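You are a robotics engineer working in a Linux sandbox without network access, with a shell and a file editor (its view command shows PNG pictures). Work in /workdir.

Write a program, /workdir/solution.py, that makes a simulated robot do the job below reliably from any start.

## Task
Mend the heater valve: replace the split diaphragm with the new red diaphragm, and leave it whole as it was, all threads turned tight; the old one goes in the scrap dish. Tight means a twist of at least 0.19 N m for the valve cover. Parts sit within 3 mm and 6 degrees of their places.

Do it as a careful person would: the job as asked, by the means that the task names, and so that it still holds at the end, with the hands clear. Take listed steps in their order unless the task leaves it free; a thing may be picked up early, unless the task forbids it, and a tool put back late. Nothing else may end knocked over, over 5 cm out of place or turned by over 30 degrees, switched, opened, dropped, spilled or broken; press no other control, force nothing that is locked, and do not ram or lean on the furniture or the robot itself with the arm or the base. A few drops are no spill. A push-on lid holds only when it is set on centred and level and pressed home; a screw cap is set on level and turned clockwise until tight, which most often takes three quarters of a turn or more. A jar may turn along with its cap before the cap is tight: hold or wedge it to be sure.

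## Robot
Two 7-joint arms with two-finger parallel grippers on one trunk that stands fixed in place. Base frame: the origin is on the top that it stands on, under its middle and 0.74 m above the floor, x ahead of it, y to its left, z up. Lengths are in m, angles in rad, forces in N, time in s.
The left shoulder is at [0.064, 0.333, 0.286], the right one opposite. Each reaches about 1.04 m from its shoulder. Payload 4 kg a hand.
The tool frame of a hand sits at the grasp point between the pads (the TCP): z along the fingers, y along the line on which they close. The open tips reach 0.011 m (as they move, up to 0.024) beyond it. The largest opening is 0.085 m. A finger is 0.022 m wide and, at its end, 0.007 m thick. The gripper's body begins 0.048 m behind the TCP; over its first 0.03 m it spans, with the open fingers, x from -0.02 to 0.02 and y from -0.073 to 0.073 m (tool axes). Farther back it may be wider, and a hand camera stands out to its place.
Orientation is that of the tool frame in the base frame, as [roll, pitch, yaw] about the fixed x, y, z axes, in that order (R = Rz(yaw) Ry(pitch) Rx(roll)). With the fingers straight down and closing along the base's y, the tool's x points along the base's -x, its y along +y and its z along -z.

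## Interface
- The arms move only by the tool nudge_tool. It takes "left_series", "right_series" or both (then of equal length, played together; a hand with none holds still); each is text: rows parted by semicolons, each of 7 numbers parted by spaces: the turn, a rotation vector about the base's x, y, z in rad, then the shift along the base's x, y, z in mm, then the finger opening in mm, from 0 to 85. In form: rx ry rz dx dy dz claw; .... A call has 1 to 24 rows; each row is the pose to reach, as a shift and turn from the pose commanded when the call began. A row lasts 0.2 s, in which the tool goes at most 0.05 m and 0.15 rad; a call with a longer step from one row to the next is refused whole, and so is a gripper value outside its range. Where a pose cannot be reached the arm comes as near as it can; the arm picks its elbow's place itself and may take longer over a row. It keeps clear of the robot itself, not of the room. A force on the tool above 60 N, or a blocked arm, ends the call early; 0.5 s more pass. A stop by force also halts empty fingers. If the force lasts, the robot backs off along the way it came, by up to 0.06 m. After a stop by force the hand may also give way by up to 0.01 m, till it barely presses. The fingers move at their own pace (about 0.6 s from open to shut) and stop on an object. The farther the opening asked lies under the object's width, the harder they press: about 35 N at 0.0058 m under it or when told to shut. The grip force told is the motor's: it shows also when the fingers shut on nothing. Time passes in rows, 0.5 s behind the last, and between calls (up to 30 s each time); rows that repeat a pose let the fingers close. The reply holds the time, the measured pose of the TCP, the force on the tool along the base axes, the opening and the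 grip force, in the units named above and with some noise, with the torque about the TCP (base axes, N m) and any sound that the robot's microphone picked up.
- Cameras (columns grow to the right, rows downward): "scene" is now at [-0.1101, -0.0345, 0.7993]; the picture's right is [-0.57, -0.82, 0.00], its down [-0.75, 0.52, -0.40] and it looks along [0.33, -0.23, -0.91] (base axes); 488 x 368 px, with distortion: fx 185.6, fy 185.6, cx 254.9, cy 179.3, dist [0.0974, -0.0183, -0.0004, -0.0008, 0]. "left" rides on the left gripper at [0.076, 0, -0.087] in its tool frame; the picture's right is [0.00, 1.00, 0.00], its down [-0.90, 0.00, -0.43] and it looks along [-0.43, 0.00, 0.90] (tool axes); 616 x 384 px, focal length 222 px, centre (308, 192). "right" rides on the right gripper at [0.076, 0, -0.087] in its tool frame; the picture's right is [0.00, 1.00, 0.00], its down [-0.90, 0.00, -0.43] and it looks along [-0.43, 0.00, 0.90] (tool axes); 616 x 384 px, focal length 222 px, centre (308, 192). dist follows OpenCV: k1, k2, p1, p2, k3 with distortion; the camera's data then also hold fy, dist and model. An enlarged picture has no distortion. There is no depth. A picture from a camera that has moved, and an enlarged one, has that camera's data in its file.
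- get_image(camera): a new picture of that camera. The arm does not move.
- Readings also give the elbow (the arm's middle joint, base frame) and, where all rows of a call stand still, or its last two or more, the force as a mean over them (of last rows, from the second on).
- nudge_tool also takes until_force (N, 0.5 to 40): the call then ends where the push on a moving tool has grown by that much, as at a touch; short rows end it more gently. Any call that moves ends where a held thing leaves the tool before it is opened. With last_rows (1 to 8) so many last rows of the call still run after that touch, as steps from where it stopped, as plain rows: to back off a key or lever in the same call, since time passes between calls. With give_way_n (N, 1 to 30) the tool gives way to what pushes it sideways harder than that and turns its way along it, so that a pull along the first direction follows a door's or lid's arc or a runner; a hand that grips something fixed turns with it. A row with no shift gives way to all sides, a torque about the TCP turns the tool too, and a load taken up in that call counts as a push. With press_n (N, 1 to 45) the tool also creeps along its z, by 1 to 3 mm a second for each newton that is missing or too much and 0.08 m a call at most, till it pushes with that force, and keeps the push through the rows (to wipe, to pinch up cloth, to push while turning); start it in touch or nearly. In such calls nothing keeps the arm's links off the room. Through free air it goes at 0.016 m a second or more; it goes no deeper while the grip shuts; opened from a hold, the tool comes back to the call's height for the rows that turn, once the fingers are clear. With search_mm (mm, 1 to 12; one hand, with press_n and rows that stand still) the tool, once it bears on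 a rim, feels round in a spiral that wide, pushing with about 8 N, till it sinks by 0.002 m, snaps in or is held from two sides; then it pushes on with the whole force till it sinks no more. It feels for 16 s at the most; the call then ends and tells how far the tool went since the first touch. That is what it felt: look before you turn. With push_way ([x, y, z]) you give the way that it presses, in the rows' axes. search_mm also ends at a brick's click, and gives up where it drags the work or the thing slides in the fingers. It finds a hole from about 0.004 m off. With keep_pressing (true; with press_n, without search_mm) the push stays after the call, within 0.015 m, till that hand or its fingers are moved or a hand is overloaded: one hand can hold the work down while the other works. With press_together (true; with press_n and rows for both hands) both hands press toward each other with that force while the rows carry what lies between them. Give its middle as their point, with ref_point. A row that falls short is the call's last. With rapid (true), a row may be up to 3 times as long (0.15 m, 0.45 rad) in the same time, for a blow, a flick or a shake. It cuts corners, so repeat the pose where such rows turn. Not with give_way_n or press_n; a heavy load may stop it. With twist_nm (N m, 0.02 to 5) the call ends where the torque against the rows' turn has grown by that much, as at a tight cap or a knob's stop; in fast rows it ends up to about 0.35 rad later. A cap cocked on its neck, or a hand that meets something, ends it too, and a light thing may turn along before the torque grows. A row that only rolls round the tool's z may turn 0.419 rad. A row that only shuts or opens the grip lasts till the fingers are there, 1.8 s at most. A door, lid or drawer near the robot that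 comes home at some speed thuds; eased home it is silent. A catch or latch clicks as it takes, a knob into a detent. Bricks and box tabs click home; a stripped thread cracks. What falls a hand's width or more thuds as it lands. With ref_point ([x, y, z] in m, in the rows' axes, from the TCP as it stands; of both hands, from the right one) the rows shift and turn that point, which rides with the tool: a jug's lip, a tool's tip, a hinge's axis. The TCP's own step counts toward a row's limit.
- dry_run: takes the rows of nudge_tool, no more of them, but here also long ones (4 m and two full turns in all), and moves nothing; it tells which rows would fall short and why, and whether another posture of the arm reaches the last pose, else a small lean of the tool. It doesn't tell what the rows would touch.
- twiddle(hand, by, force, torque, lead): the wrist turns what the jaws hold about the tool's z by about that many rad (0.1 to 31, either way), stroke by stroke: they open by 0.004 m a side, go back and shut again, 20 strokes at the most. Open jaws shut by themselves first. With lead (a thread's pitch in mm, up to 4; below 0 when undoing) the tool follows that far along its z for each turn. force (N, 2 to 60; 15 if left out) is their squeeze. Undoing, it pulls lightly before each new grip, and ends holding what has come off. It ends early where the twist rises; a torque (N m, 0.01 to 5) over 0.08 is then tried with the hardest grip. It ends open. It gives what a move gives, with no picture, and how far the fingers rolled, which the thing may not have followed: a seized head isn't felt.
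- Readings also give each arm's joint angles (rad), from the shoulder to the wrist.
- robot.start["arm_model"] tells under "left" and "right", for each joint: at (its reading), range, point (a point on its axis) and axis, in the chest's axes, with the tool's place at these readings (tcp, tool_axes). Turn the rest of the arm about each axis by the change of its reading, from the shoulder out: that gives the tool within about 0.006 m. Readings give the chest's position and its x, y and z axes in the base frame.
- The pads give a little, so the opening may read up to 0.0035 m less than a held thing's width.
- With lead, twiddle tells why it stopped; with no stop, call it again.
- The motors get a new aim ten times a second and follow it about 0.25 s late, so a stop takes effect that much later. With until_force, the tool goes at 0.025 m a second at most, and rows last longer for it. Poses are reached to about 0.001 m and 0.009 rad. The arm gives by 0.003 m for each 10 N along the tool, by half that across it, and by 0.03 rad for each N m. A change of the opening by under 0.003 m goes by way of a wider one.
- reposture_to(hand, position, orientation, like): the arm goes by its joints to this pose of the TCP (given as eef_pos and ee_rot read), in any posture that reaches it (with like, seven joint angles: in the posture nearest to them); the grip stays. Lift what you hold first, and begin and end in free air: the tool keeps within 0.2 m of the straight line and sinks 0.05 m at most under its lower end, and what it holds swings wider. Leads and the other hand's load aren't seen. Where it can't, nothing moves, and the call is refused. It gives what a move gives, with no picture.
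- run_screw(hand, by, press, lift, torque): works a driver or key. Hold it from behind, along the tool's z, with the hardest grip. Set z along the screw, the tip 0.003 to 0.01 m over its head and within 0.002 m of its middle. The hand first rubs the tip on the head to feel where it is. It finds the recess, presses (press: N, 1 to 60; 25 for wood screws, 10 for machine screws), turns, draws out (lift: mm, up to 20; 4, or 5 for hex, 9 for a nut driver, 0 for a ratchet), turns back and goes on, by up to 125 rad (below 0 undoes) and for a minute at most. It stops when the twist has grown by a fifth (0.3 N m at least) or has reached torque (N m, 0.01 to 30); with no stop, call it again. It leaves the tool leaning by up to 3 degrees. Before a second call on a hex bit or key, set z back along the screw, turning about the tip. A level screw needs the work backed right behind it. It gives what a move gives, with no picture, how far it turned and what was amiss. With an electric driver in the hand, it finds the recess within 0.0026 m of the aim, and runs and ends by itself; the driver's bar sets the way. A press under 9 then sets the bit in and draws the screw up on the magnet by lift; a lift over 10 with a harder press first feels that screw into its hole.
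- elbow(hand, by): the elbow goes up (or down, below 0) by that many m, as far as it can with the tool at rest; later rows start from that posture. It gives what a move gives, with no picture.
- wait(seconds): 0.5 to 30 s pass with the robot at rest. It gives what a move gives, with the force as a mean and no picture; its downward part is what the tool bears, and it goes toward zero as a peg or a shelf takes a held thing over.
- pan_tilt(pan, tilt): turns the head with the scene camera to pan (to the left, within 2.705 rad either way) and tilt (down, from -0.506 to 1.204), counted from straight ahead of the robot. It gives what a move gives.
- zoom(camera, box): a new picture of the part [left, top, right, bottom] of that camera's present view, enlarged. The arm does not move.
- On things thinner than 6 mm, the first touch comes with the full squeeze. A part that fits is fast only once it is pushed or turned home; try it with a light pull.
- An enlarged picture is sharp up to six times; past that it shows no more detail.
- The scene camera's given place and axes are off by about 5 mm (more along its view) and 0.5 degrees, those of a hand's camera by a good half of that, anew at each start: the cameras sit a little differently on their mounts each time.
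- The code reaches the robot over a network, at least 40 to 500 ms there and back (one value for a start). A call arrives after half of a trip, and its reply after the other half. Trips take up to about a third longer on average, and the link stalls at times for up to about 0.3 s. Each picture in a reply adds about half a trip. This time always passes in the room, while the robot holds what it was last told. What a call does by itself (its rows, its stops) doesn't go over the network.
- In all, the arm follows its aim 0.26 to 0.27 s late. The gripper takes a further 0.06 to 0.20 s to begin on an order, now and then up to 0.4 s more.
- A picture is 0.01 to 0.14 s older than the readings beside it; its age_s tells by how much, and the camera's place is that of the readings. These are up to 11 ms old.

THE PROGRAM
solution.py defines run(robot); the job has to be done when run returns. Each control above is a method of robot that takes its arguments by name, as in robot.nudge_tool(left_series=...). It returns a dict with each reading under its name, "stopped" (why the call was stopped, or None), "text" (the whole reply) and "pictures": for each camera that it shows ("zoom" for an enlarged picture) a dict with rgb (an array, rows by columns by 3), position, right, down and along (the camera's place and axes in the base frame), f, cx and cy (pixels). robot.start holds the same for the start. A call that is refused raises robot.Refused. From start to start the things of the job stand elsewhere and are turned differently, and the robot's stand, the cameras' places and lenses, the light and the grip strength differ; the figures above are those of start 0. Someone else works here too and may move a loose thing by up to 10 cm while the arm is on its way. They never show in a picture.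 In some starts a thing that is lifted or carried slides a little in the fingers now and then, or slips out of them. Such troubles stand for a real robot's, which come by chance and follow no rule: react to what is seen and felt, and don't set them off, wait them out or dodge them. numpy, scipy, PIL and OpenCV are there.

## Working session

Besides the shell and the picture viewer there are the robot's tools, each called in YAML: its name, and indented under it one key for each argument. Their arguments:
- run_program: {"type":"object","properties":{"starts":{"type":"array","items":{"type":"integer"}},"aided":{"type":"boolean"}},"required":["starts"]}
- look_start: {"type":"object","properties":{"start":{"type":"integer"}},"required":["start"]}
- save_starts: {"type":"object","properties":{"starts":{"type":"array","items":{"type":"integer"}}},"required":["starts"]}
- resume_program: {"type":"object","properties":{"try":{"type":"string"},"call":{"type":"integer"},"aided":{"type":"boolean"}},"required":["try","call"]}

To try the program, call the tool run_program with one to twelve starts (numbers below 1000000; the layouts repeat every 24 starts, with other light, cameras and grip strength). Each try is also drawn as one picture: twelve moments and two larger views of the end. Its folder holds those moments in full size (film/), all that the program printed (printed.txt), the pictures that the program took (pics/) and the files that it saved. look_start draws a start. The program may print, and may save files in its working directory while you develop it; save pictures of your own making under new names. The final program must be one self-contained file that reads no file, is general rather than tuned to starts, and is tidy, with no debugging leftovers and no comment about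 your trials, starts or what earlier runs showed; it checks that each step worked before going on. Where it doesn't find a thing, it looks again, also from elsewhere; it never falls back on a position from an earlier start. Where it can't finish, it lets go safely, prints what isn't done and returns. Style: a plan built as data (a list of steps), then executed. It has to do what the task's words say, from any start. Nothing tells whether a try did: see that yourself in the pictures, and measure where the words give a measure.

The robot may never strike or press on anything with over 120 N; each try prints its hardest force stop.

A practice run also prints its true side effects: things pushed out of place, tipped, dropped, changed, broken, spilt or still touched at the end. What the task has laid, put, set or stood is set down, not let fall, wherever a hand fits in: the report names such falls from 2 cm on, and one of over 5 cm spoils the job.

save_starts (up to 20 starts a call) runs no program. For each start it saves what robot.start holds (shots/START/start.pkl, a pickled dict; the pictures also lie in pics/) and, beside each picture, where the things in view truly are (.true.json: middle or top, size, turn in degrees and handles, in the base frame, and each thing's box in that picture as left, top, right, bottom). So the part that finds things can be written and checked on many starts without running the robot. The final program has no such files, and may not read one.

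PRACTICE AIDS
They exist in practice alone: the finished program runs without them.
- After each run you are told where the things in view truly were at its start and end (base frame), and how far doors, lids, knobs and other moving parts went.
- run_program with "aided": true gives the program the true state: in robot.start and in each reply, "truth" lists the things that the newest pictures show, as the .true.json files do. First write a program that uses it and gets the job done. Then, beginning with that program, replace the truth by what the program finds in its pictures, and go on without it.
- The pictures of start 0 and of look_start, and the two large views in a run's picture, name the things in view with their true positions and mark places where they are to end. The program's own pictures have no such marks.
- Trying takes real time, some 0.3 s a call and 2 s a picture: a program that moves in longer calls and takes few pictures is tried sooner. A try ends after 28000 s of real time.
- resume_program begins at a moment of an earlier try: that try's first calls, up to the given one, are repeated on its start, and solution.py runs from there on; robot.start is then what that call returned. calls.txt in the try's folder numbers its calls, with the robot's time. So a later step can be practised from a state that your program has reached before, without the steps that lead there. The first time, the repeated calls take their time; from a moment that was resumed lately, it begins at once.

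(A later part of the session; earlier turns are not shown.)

run_program:
  starts: [346,349,351,352,353,356,358,360]
  aided: true

```text
start 346: the program ran to its end; ended at 993 s after 503 calls; force stops 0; side effects: none; picture: runs/048_start346/film.png
truly, at the start (base frame, m): heater valve middle [0.286, 0.266, 0.028], turned -173.0 degrees; red diaphragm middle [0.247, 0.064, 0.009], turned -65.0 degrees; push pin middle [0.286, 0.266, 0.081], turned -173.0 degrees; valve cover middle [0.286, 0.266, 0.072], turned -173.0 degrees; scrap top [0.131, 0.139, 0.004], turned 171.0 degrees; heater valve leaflet middle [0.323, -0.098, 0.133], turned 177.0 degrees; repair mat middle [0.575, 0.171, 0.004], turned 151.0 degrees; scrap dish middle [0.131, 0.139, 0.01], turned 171.0 degrees
truly, at the end (base frame, m): heater valve middle [0.286, 0.266, 0.028], turned -173.0 degrees; red diaphragm middle [0.286, 0.265, 0.059], turned -13.0 degrees; push pin middle [0.317, 0.296, 0.034], turned 130.0 degrees; valve cover middle [0.451, 0.331, 0.027], turned 67.0 degrees; split diaphragm middle [0.126, 0.157, 0.013], turned 100.0 degrees; scrap top [0.129, 0.136, 0.004], turned 170.0 degrees; scrap dish middle [0.129, 0.136, 0.01], turned 170.0 degrees; heater valve leaflet middle [0.323, -0.098, 0.133], turned 177.0 degrees
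fit the push pin: DEV dropped
fit the push pin: the push pin could not be measured
fit the push pin: the fingers did not get the push pin
fit the push pin: the push pin is not to be seen
fit the push pin: the fingers met something on the way to the fallen push pin
fit the push pin: the arm did not get there (None)
fit the push pin: the arm did not get there (None)
fit the push pin: the push pin is not to be seen
fit the push pin: the push pin is not to be seen
fit the push pin: the push pin is not to be seen
fit the push pin: the push pin is not to be seen
fit the push pin: the push pin is not to be seen
Not done: fit the push pin

start 349: the program ran to its end; ended at 610 s after 333 calls; force stops 0; side effects: none; picture: runs/048_start349/film.png
truly, at the start (base frame, m): heater valve middle [0.355, 0.179, 0.028], turned 172.0 degrees; red diaphragm middle [0.249, 0.075, 0.009], turned 108.0 degrees; push pin middle [0.355, 0.179, 0.081], turned 172.0 degrees; valve cover middle [0.355, 0.179, 0.072], turned 172.0 degrees; scrap top [0.135, 0.167, 0.004], turned -178.0 degrees; heater valve leaflet middle [0.304, -0.107, 0.133], turned -170.0 degrees; repair mat middle [0.585, 0.137, 0.004], turned -178.0 degrees; scrap dish middle [0.135, 0.167, 0.01], turned -178.0 degrees
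truly, at the end (base frame, m): heater valve middle [0.354, 0.178, 0.028], turned 171.0 degrees; red diaphragm middle [0.354, 0.177, 0.059], turned 138.0 degrees; push pin middle [0.354, 0.177, 0.081], turned 116.0 degrees; valve cover middle [0.469, 0.309, 0.027], turned 60.0 degrees; split diaphragm middle [0.134, 0.165, 0.013], turned 128.0 degrees; scrap top [0.135, 0.167, 0.004], turned -178.0 degrees; scrap dish middle [0.135, 0.167, 0.01], turned -178.0 degrees; repair mat middle [0.585, 0.137, 0.004], turned -178.0 degrees; heater valve leaflet middle [0.304, -0.107, 0.133], turned -170.0 degrees
fit the push pin: DEV dropped
fit the push pin: the push pin is not to be seen
fit the push pin: DEV dropped
fit the push pin: DEV dropped
The valve is mended.

start 351: the program ran to its end; ended at 865 s after 465 calls; force stops 0; side effects: none; picture: runs/048_start351/film.png
truly, at the start (base frame, m): heater valve middle [0.351, -0.23, 0.028], turned -37.0 degrees; red diaphragm middle [0.152, -0.059, 0.017], turned -37.0 degrees; push pin middle [0.351, -0.23, 0.081], turned -37.0 degrees; valve cover middle [0.351, -0.23, 0.072], turned -37.0 degrees; scrap top [0.402, -0.466, 0.004], turned -23.0 degrees; heater valve leaflet middle [0.487, -0.129, 0.133], turned -46.0 degrees; scrap dish middle [0.402, -0.466, 0.01], turned -23.0 degrees
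truly, at the end (base frame, m): heater valve middle [0.35, -0.229, 0.028], turned -36.0 degrees; red diaphragm middle [0.152, -0.059, 0.017], turned -37.0 degrees; push pin middle [0.434, -0.222, 0.011], turned -149.0 degrees; valve cover middle [0.568, -0.451, 0.027], turned 149.0 degrees; split diaphragm middle [0.35, -0.23, 0.059], turned -35.0 degrees; scrap top [0.402, -0.466, 0.004], turned -23.0 degrees; heater valve leaflet middle [0.5, -0.116, 0.133], turned -44.0 degrees; scrap dish middle [0.402, -0.466, 0.01], turned -23.0 degrees; repair mat middle [0.134, -0.133, 0.004], turned -37.0 degrees
fit the push pin: DEV dropped
fit the push pin: DEV dropped
fit the push pin: the push pin could not be measured
fit the push pin: DEV dropped
fit the push pin: the push pin could not be measured
fit the push pin: the fingers met something on the way to the fallen push pin
fit the push pin: the push pin is not to be seen
fit the push pin: the fingers met something on the way to the fallen push pin
fit the push pin: the push pin could not be measured
fit the push pin: the fingers met something on the way to the fallen push pin
fit the push pin: the push pin could not be measured
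fit the push pin: the fingers met something on the way to the fallen push pin
Not done: fit the push pin

start 352: the program ran to its end; ended at 921 s after 520 calls; force stops 0; side effects: none; picture: runs/048_start352/film.png
truly, at the start (base frame, m): heater valve middle [0.352, -0.248, 0.028], turned -44.0 degrees; red diaphragm middle [0.138, -0.185, 0.017], turned 133.0 degrees; push pin middle [0.352, -0.248, 0.081], turned -44.0 degrees; valve cover middle [0.352, -0.248, 0.072], turned -44.0 degrees; scrap top [0.422, -0.458, 0.004], turned -44.0 degrees; heater valve leaflet middle [0.507, -0.15, 0.133], turned -44.0 degrees; scrap dish middle [0.422, -0.458, 0.01], turned -44.0 degrees
truly, at the end (base frame, m): heater valve middle [0.352, -0.248, 0.028], turned -44.0 degrees; red diaphragm middle [0.138, -0.185, 0.017], turned 133.0 degrees; push pin middle [0.39, -0.173, 0.028], turned 20.0 degrees; valve cover middle [0.21, 0.009, 0.027], turned -30.0 degrees; split diaphragm middle [0.352, -0.248, 0.059], turned -43.0 degrees; scrap top [0.422, -0.458, 0.004], turned -44.0 degrees; heater valve leaflet middle [0.519, -0.135, 0.133], turned -44.0 degrees; repair mat middle [0.142, -0.14, 0.004], turned -26.0 degrees; scrap dish middle [0.422, -0.458, 0.01], turned -44.0 degrees
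unscrew the cover: the valve cover slipped out of the fingers
unscrew the cover: the valve cover does not come away
fit the push pin: DEV dropped
fit the push pin: the push pin is not to be seen
fit the push pin: the fingers met something on the way to the fallen push pin
fit the push pin: the push pin is not to be seen
fit the push pin: the fingers met something on the way to the fallen push pin
fit the push pin: the push pin is not to be seen
fit the push pin: DEV dropped
fit the push pin: the push pin could not be measured
fit the push pin: the push pin slipped out of the fingers
fit the push pin: the push pin could not be measured
fit the push pin: DEV dropped
fit the push pin: the push pin is not to be seen
Not done: fit the push pin

start 353: the program ran to its end; ended at 691 s after 321 calls; force stops 0; side effects: none; picture: runs/048_start353/film.png
truly, at the start (base frame, m): heater valve middle [0.314, 0.179, 0.028], turned 156.0 degrees; red diaphragm middle [0.491, 0.057, 0.014], turned -39.0 degrees; push pin middle [0.314, 0.179, 0.081], turned 156.0 degrees; valve cover middle [0.314, 0.179, 0.072], turned 156.0 degrees; scrap top [0.128, 0.139, 0.004], turned 157.0 degrees; heater valve leaflet middle [0.334, -0.104, 0.133], turned 177.0 degrees; repair mat middle [0.58, 0.139, 0.004], turned 160.0 degrees; scrap dish middle [0.128, 0.139, 0.01], turned 157.0 degrees
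truly, at the end (base frame, m): heater valve middle [0.314, 0.179, 0.028], turned 156.0 degrees; red diaphragm middle [0.491, 0.057, 0.014], turned -39.0 degrees; push pin middle [0.315, 0.179, 0.081], turned 5.0 degrees; valve cover middle [0.377, 0.314, 0.027], turned 46.0 degrees; split diaphragm middle [0.314, 0.179, 0.059], turned 156.0 degrees; scrap top [0.128, 0.139, 0.004], turned 157.0 degrees; scrap dish middle [0.128, 0.139, 0.01], turned 157.0 degrees; heater valve leaflet middle [0.334, -0.104, 0.133], turned 177.0 degrees; repair mat middle [0.58, 0.139, 0.004], turned 160.0 degrees
fit the push pin: DEV dropped
fit the push pin: DEV dropped
fit the push pin: the push pin is not to be seen
fit the push pin: DEV dropped
fit the push pin: the push pin is not to be seen
The valve is mended.

start 356: the program ran to its end; ended at 726 s after 360 calls; force stops 0; side effects: va board was pushed out of place; picture: runs/048_start356/film.png
truly, at the start (base frame, m): heater valve middle [0.315, 0.245, 0.028], turned 137.0 degrees; red diaphragm middle [0.267, 0.119, 0.009], turned 108.0 degrees; push pin middle [0.315, 0.245, 0.081], turned 137.0 degrees; valve cover middle [0.315, 0.245, 0.072], turned 137.0 degrees; scrap top [0.134, 0.156, 0.004], turned -178.0 degrees; heater valve leaflet middle [0.366, -0.109, 0.133], turned 178.0 degrees; scrap dish middle [0.134, 0.156, 0.01], turned -178.0 degrees; repair mat middle [0.558, 0.254, 0.004], turned 178.0 degrees
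truly, at the end (base frame, m): heater valve middle [0.314, 0.245, 0.028], turned 137.0 degrees; red diaphragm middle [0.314, 0.244, 0.059], turned 148.0 degrees; push pin middle [0.313, 0.244, 0.081], turned 41.0 degrees; valve cover middle [0.41, 0.109, 0.027], turned -15.0 degrees; split diaphragm middle [0.134, 0.158, 0.013], turned 54.0 degrees; scrap top [0.134, 0.156, 0.004], turned -178.0 degrees; scrap dish middle [0.134, 0.156, 0.01], turned -178.0 degrees; heater valve leaflet middle [0.366, -0.109, 0.133], turned 178.0 degrees; repair mat middle [0.68, 0.345, 0.004], turned -143.0 degrees
fit the push pin: DEV dropped
fit the push pin: the push pin could not be measured
fit the push pin: DEV dropped
fit the push pin: DEV dropped
fit the push pin: the push pin could not be measured
The valve is mended.

start 358: the program ran to its end; ended at 604 s after 298 calls; force stops 0; side effects: none; picture: runs/048_start358/film.png
truly, at the start (base frame, m): heater valve middle [0.231, 0.26, 0.028], turned -105.0 degrees; red diaphragm middle [0.279, 0.431, 0.014], turned -82.0 degrees; push pin middle [0.231, 0.26, 0.081], turned -105.0 degrees; valve cover middle [0.231, 0.26, 0.072], turned -105.0 degrees; scrap top [0.149, 0.077, 0.004], turned -87.0 degrees; heater valve leaflet middle [0.452, 0.23, 0.133], turned -93.0 degrees; repair mat middle [0.175, 0.49, 0.004], turned -90.0 degrees; scrap dish middle [0.149, 0.077, 0.01], turned -87.0 degrees
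truly, at the end (base frame, m): heater valve middle [0.229, 0.264, 0.028], turned -102.0 degrees; red diaphragm middle [0.279, 0.431, 0.014], turned -82.0 degrees; push pin middle [0.229, 0.265, 0.081], turned -176.0 degrees; valve cover middle [0.151, 0.45, 0.035], turned 172.0 degrees; split diaphragm middle [0.229, 0.265, 0.059], turned -102.0 degrees; scrap top [0.149, 0.077, 0.004], turned -87.0 degrees; heater valve leaflet middle [0.452, 0.23, 0.133], turned -93.0 degrees; scrap dish middle [0.149, 0.077, 0.01], turned -87.0 degrees; repair mat middle [0.175, 0.49, 0.004], turned -90.0 degrees
fit the push pin: DEV dropped
fit the push pin: the fingers met something on the way to the push pin
fit the push pin: DEV dropped
fit the push pin: the push pin is not between the fingers
fit the push pin: DEV dropped
The valve is mended.

start 360: the program ran to its end; ended at 999 s after 533 calls; force stops 0; side effects: va pusher on the floor; picture: runs/048_start360/film.png
truly, at the start (base frame, m): heater valve middle [0.231, -0.298, 0.028], turned 57.0 degrees; valve cover middle [0.231, -0.298, 0.072], turned 57.0 degrees; scrap top [0.125, -0.09, 0.004], turned 90.0 degrees
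truly, at the end (base frame, m): heater valve middle [0.232, -0.298, 0.028], turned 57.0 degrees; red diaphragm middle [0.232, -0.298, 0.059], turned 172.0 degrees; valve cover middle [0.289, -0.131, 0.027], turned -52.0 degrees; split diaphragm middle [0.125, -0.09, 0.013], turned 94.0 degrees; scrap top [0.125, -0.09, 0.004], turned 90.0 degrees; scrap dish middle [0.125, -0.09, 0.01], turned 90.0 degrees; repair mat middle [0.11, -0.534, 0.004], turned 103.0 degrees; heater valve leaflet middle [-0.117, -0.359, 0.133], turned 91.0 degrees
fit the push pin: DEV dropped
fit the push pin: the push pin is not to be seen
fit the push pin: the push pin is not to be seen
fit the push pin: the push pin is not to be seen
fit the push pin: the arm did not get there (None)
fit the push pin: the push pin could not be measured
fit the push pin: the push pin is not to be seen
fit the push pin: the push pin could not be measured
fit the push pin: the push pin is not to be seen
fit the push pin: the push pin is not to be seen
fit the push pin: the push pin is not to be seen
fit the push pin: the push pin is not to be seen
Not done: fit the push pin
```

```bash
cd /workdir && for s in 346 349 351 352 353 356 358 360; do echo "== $s"; grep -E "DROPPED|righting|solid.*near|^!!.*(fallen|get|stay)" runs/048_start$s/log.txt | sed -E 's/solid push pin//; s/, /,/g; s/ +/ /g' | cut -c1-110 | head -${N:-14}; done
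```

```text
== 346
## DROPPED push pin [36.2,15.1,0.0] [0.317,0.296,0.034] 0
 s0.26 near tilt127 mid[320.7,302.4,2.8] T[0.317,0.296,0.034] 0 e7 1s
 s0.29 near tilt0 mid[316.0,297.0,34.0] T[0.317,0.296,0.034] 0 e1 1s
 s0.19 near tilt11 mid[389.2,394.4,83.7] T[0.317,0.296,0.034] 0 e122 2s
 s0.37 near tilt117 mid[146.9,112.8,17.3] T[0.317,0.296,0.034] 0 e250 1s
 righting (0.0185,0.0,0.003) 1.96 [169.8,114.6,42.4] [ 5. -3.] [ 0. 43.]
 righting (0.003,0.019,0.056) 2.45 [125.1,111.0,20.7] [ 5. -60.] [ 0. 43.]
!! Trouble('the fingers did not get the push pin') ['fit_in','pick_up','find_again','stand_up','grip']
 s0.24 near tilt103 mid[139.2,-19.6,14.3] T[0.317,0.296,0.034] 0 e362 1s
 s0.28 near tilt0 mid[316.0,297.0,34.0] T[0.317,0.296,0.034] 0 e1 1s
 s0.19 near tilt107 mid[350.0,-27.3,19.1] T[0.317,0.296,0.034] 0 e325 1s
 s0.37 near tilt115 mid[145.6,117.3,16.8] T[0.317,0.296,0.034] 0 e248 2s
 righting (0.0185,0.0,0.003) 2.21 [169.0,118.4,41.1] [ 3. -3.] [ 0. 43.]
 righting (0.003,0.019,0.056) 2.43 [123.6,116.2,20.5] [ 3. -60.] [ 0. 43.]
== 349
## DROPPED push pin [25.6,31.9,0.0] [0.395,0.235,0.031] 11
 s0.24 near tilt96 mid[485.3,49.9,10.1] T[0.395,0.235,0.031] 11 e206 1s
 s0.40 near tilt11 mid[394.6,234.3,30.7] T[0.395,0.235,0.031] 11 e1 1s
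 righting (0.0185,0.0,0.003) 2.02 [396.4,232.7,17.0] [-128. -20.] [ 0. -20.]
 righting (0.003,0.019,0.056) 0.88 [395.6,236.2,55.4] [0. 3.] [0. 3.]
 s0.53 near tilt0 mid[350.0,330.0,28.0] T[0.349,0.33,0.028] 0 e1 1s
## DROPPED push pin [-8.1,-31.7,0.0] [0.346,0.15,0.084] 0
## DROPPED push pin [-1.2,60.4,0.0] [0.364,0.299,0.028] 0
== 351
## DROPPED push pin [12.2,63.4,0.0] [0.365,-0.158,0.031] 10
## DROPPED push pin [16.4,-38.2,0.0] [0.338,-0.393,0.011] 107
 s0.42 near tilt108 mid[324.0,-377.0,10.7] T[0.324,-0.379,0.011] 107 e2 1s
 righting (0.0185,0.0,0.003) 1.0 [309.1,-385.5,29.4] [30. 37.] [ 0. -20.]
 righting (0.003,0.019,0.056) 0.98 [336.4,-369.9,22.2] [30. 20.] [ 0. -26.]
 s0.51 near tilt0 mid[476.0,-356.0,28.0] T[0.475,-0.356,0.028] 0 e1 1s
## DROPPED push pin [33.7,-14.3,0.0] [0.431,-0.224,0.011] 108
 s0.41 near tilt109 mid[432.1,-222.7,11.5] T[0.431,-0.224,0.011] 108 e2 1s
 righting (0.0185,0.0,0.003) 4.36 [419.5,-209.5,31.3] [134. -32.] [ 0. 32.]
 righting (0.003,0.019,0.056) 4.58 [442.9,-234.0,22.3] [134. -26.] [ 0. 43.]
!! Trouble('the fingers met something on the way to the fallen push pin') ['fit_in','pick_up','find_again','st
 s0.41 near tilt106 mid[433.0,-222.1,10.4] T[0.432,-0.223,0.01] 106 e1 1s
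 righting (0.0185,0.0,0.003) 4.48 [420.5,-208.3,28.8] [132. -32.] [ 0. 32.]
 righting (0.003,0.019,0.056) 4.57 [444.6,-234.8,20.9] [132. -32.] [ 0. 43.]
== 352
## DROPPED push pin [41.0,10.9,0.0] [0.441,-0.232,0.011] 107
 s0.45 near tilt106 mid[441.4,-230.9,11.4] T[0.441,-0.232,0.011] 107 e1 1s
 righting (0.0185,0.0,0.003) 3.94 [421.8,-220.2,31.3] [151. -14.] [ 0. 37.]
 righting (0.003,0.019,0.056) 4.8 [451.4,-236.4,24.1] [151. -9.] [ 0. 43.]
!! Trouble('the fingers met something on the way to the fallen push pin') ['fit_in','pick_up','find_again','st
 s0.47 near tilt106 mid[441.4,-230.9,11.4] T[0.441,-0.232,0.011] 107 e1 1s
 righting (0.0185,0.0,0.003) 3.84 [421.8,-220.2,31.3] [151. -14.] [ 0. 43.]
 righting (0.003,0.019,0.056) 4.8 [451.4,-236.4,24.1] [151. -9.] [ 0. 43.]
!! Trouble('the fingers met something on the way to the fallen push pin') ['fit_in','pick_up','find_again','st
 s0.44 near tilt106 mid[441.2,-231.0,11.4] T[0.441,-0.232,0.011] 107 e1 1s
 righting (0.0185,0.0,0.003) 3.86 [421.9,-220.1,31.3] [151. -14.] [ 0. 43.]
 righting (0.003,0.019,0.056) 4.79 [451.2,-236.7,24.0] [151. -9.] [ 0. 43.]
 s0.44 near tilt109 mid[198.8,-374.1,10.5] T[0.199,-0.376,0.011] 107 e2 1s
 righting (0.0185,0.0,0.003) 0.53 [198.0,-358.0,28.7] [-87. 43.] [ 0. -26.]
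== 353
## DROPPED push pin [24.4,64.8,0.0] [0.335,0.243,0.028] 0
## DROPPED push pin [31.0,4.9,0.0] [0.385,0.215,0.013] 113
 s0.28 near tilt115 mid[384.7,215.7,13.7] T[0.385,0.215,0.013] 113 e1 1s
 s0.40 near tilt113 mid[384.8,215.2,13.4] T[0.385,0.215,0.013] 113 e0 1s
 righting (0.0185,0.0,0.003) 2.92 [374.5,202.4,34.2] [-129. -37.] [ 0. 43.]
 righting (0.003,0.019,0.056) 1.76 [393.6,226.2,24.2] [51. 20.] [ 0. -66.]
 s0.54 near tilt2 mid[577.5,144.0,36.0] T[0.578,0.144,0.036] 0 e0 1s
## DROPPED push pin [6.8,-35.6,0.0] [0.324,0.111,0.013] 113
 s0.22 near tilt121 mid[390.4,324.6,6.4] T[0.324,0.111,0.013] 113 e224 1s
 s0.35 near tilt117 mid[322.4,113.1,13.2] T[0.324,0.111,0.013] 113 e3 1s
 righting (0.0185,0.0,0.003) 3.11 [319.9,127.8,37.7] [ 99. -20.] [ 0. 43.]
 righting (0.003,0.019,0.056) 3.58 [324.5,99.5,23.4] [-81. 20.] [ 0. -66.]
 s0.54 near tilt0 mid[547.0,156.0,36.0] T[0.547,0.156,0.036] 0 e0 1s
== 356
## DROPPED push pin [-0.1,-36.4,0.0] [0.289,0.114,0.011] 107
 s0.43 near tilt107 mid[351.7,88.7,11.0] T[0.351,0.088,0.01] 106 e1 1s
 righting (0.0185,0.0,0.003) 3.72 [363.8,76.2,29.3] [-46. -37.] [ 0. 37.]
 righting (0.003,0.019,0.056) 2.75 [342.8,98.0,23.1] [-46. -14.] [ 0. 43.]
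 s0.53 near tilt0 mid[195.0,359.0,28.0] T[0.194,0.359,0.028] 0 e1 1s
## DROPPED push pin [-2.0,-57.4,0.0] [0.315,0.185,0.034] 0
## DROPPED push pin [-18.1,-30.7,0.0] [0.232,0.166,0.011] 107
 s0.40 near tilt105 mid[275.3,112.0,12.6] T[0.275,0.112,0.011] 107 e0 1s
 righting (0.0185,0.0,0.003) 0.93 [286.0,88.0,32.5] [-66. 3.] [ 0. 43.]
 righting (0.003,0.019,0.056) 1.84 [270.6,122.5,25.5] [-66. -9.] [ 0. 43.]
 s0.47 near tilt111 mid[164.6,285.8,9.9] T[0.166,0.284,0.011] 107 e2 1s
 righting (0.0185,0.0,0.003) 1.27 [159.7,301.9,29.8] [-73. 37.] [ 0. -32.]
 righting (0.003,0.019,0.056) 1.16 [169.5,269.6,19.7] [-73. 32.] [ 0. -66.]
 s0.52 near tilt0 mid[599.0,249.0,28.0] T[0.599,0.249,0.028] 0 e0 1s
== 358
## DROPPED push pin [26.2,-50.2,0.0] [0.26,0.211,0.034] 0
 s0.22 near tilt102 mid[403.0,-5.6,5.5] T[0.26,0.217,0.034] 0 e265 1s
 s0.38 near tilt0 mid[260.0,218.0,33.0] T[0.26,0.217,0.034] 0 e1 1s
 righting (0.0185,0.0,0.003) 3.03 [264.5,210.2,16.1] [-60. 43.] [ 0. 43.]
 righting (0.003,0.019,0.056) 0.74 [262.6,213.4,57.0] [-60. 20.] [ 0. 20.]
 s0.51 near tilt0 mid[90.0,188.0,28.0] T[0.09,0.188,0.028] 0 e0 1s
## DROPPED push pin [-3.9,52.4,0.0] [0.2,0.409,0.018] 91
 s0.43 near tilt89 mid[209.1,403.5,19.2] T[0.21,0.404,0.018] 90 e1 1s
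 righting (0.0185,0.0,0.003) 2.88 [199.9,383.5,31.2] [-115. -20.] [ 0. 43.]
 righting (0.003,0.019,0.056) 2.16 [218.9,424.9,25.6] [-115. -66.] [ 0. 14.]
 s0.52 near tilt0 mid[270.0,51.0,28.0] T[0.27,0.05,0.028] 0 e1 1s
## DROPPED push pin [55.7,-10.8,0.0] [0.333,0.233,0.028] 0
== 360
## DROPPED push pin [66.2,-11.7,0.0] [0.312,-0.351,-0.7] 40
 s0.23 near tilt14 mid[336.1,-202.4,86.5] T[0.408,-0.329,-0.729] 107 e146 2s
 s0.26 near tilt118 mid[260.1,-357.0,2.1] T[0.408,-0.329,-0.729] 107 e150 1s
 s0.26 near tilt119 mid[475.9,-254.4,9.8] T[0.408,-0.329,-0.729] 107 e101 2s
 s0.32 near tilt108 mid[101.8,-71.0,11.6] T[0.408,-0.329,-0.729] 107 e400 2s
!! Trouble('the arm did not get there (None)') ['fit_in','pick_up','find_again','survey','circle','travel']
 s0.27 near tilt117 mid[473.1,-243.9,4.2] T[0.408,-0.329,-0.729] 107 e107 2s
 s0.25 near tilt114 mid[259.0,-359.7,5.2] T[0.408,-0.329,-0.729] 107 e152 1s
 s0.22 near tilt14 mid[334.1,-199.6,84.5] T[0.408,-0.329,-0.729] 107 e149 2s
 s0.32 near tilt109 mid[101.8,-70.0,10.5] T[0.408,-0.329,-0.729] 107 e401 1s
 s0.23 near tilt15 mid[334.4,-200.3,83.4] T[0.408,-0.329,-0.729] 107 e148 2s
 s0.26 near tilt114 mid[259.2,-360.6,6.2] T[0.408,-0.329,-0.729] 107 e152 1s
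 s0.25 near tilt123 mid[472.2,-250.0,4.7] T[0.408,-0.329,-0.729] 107 e102 2s
 s0.31 near tilt107 mid[101.8,-70.1,11.0] T[0.408,-0.329,-0.729] 107 e401 1s
```

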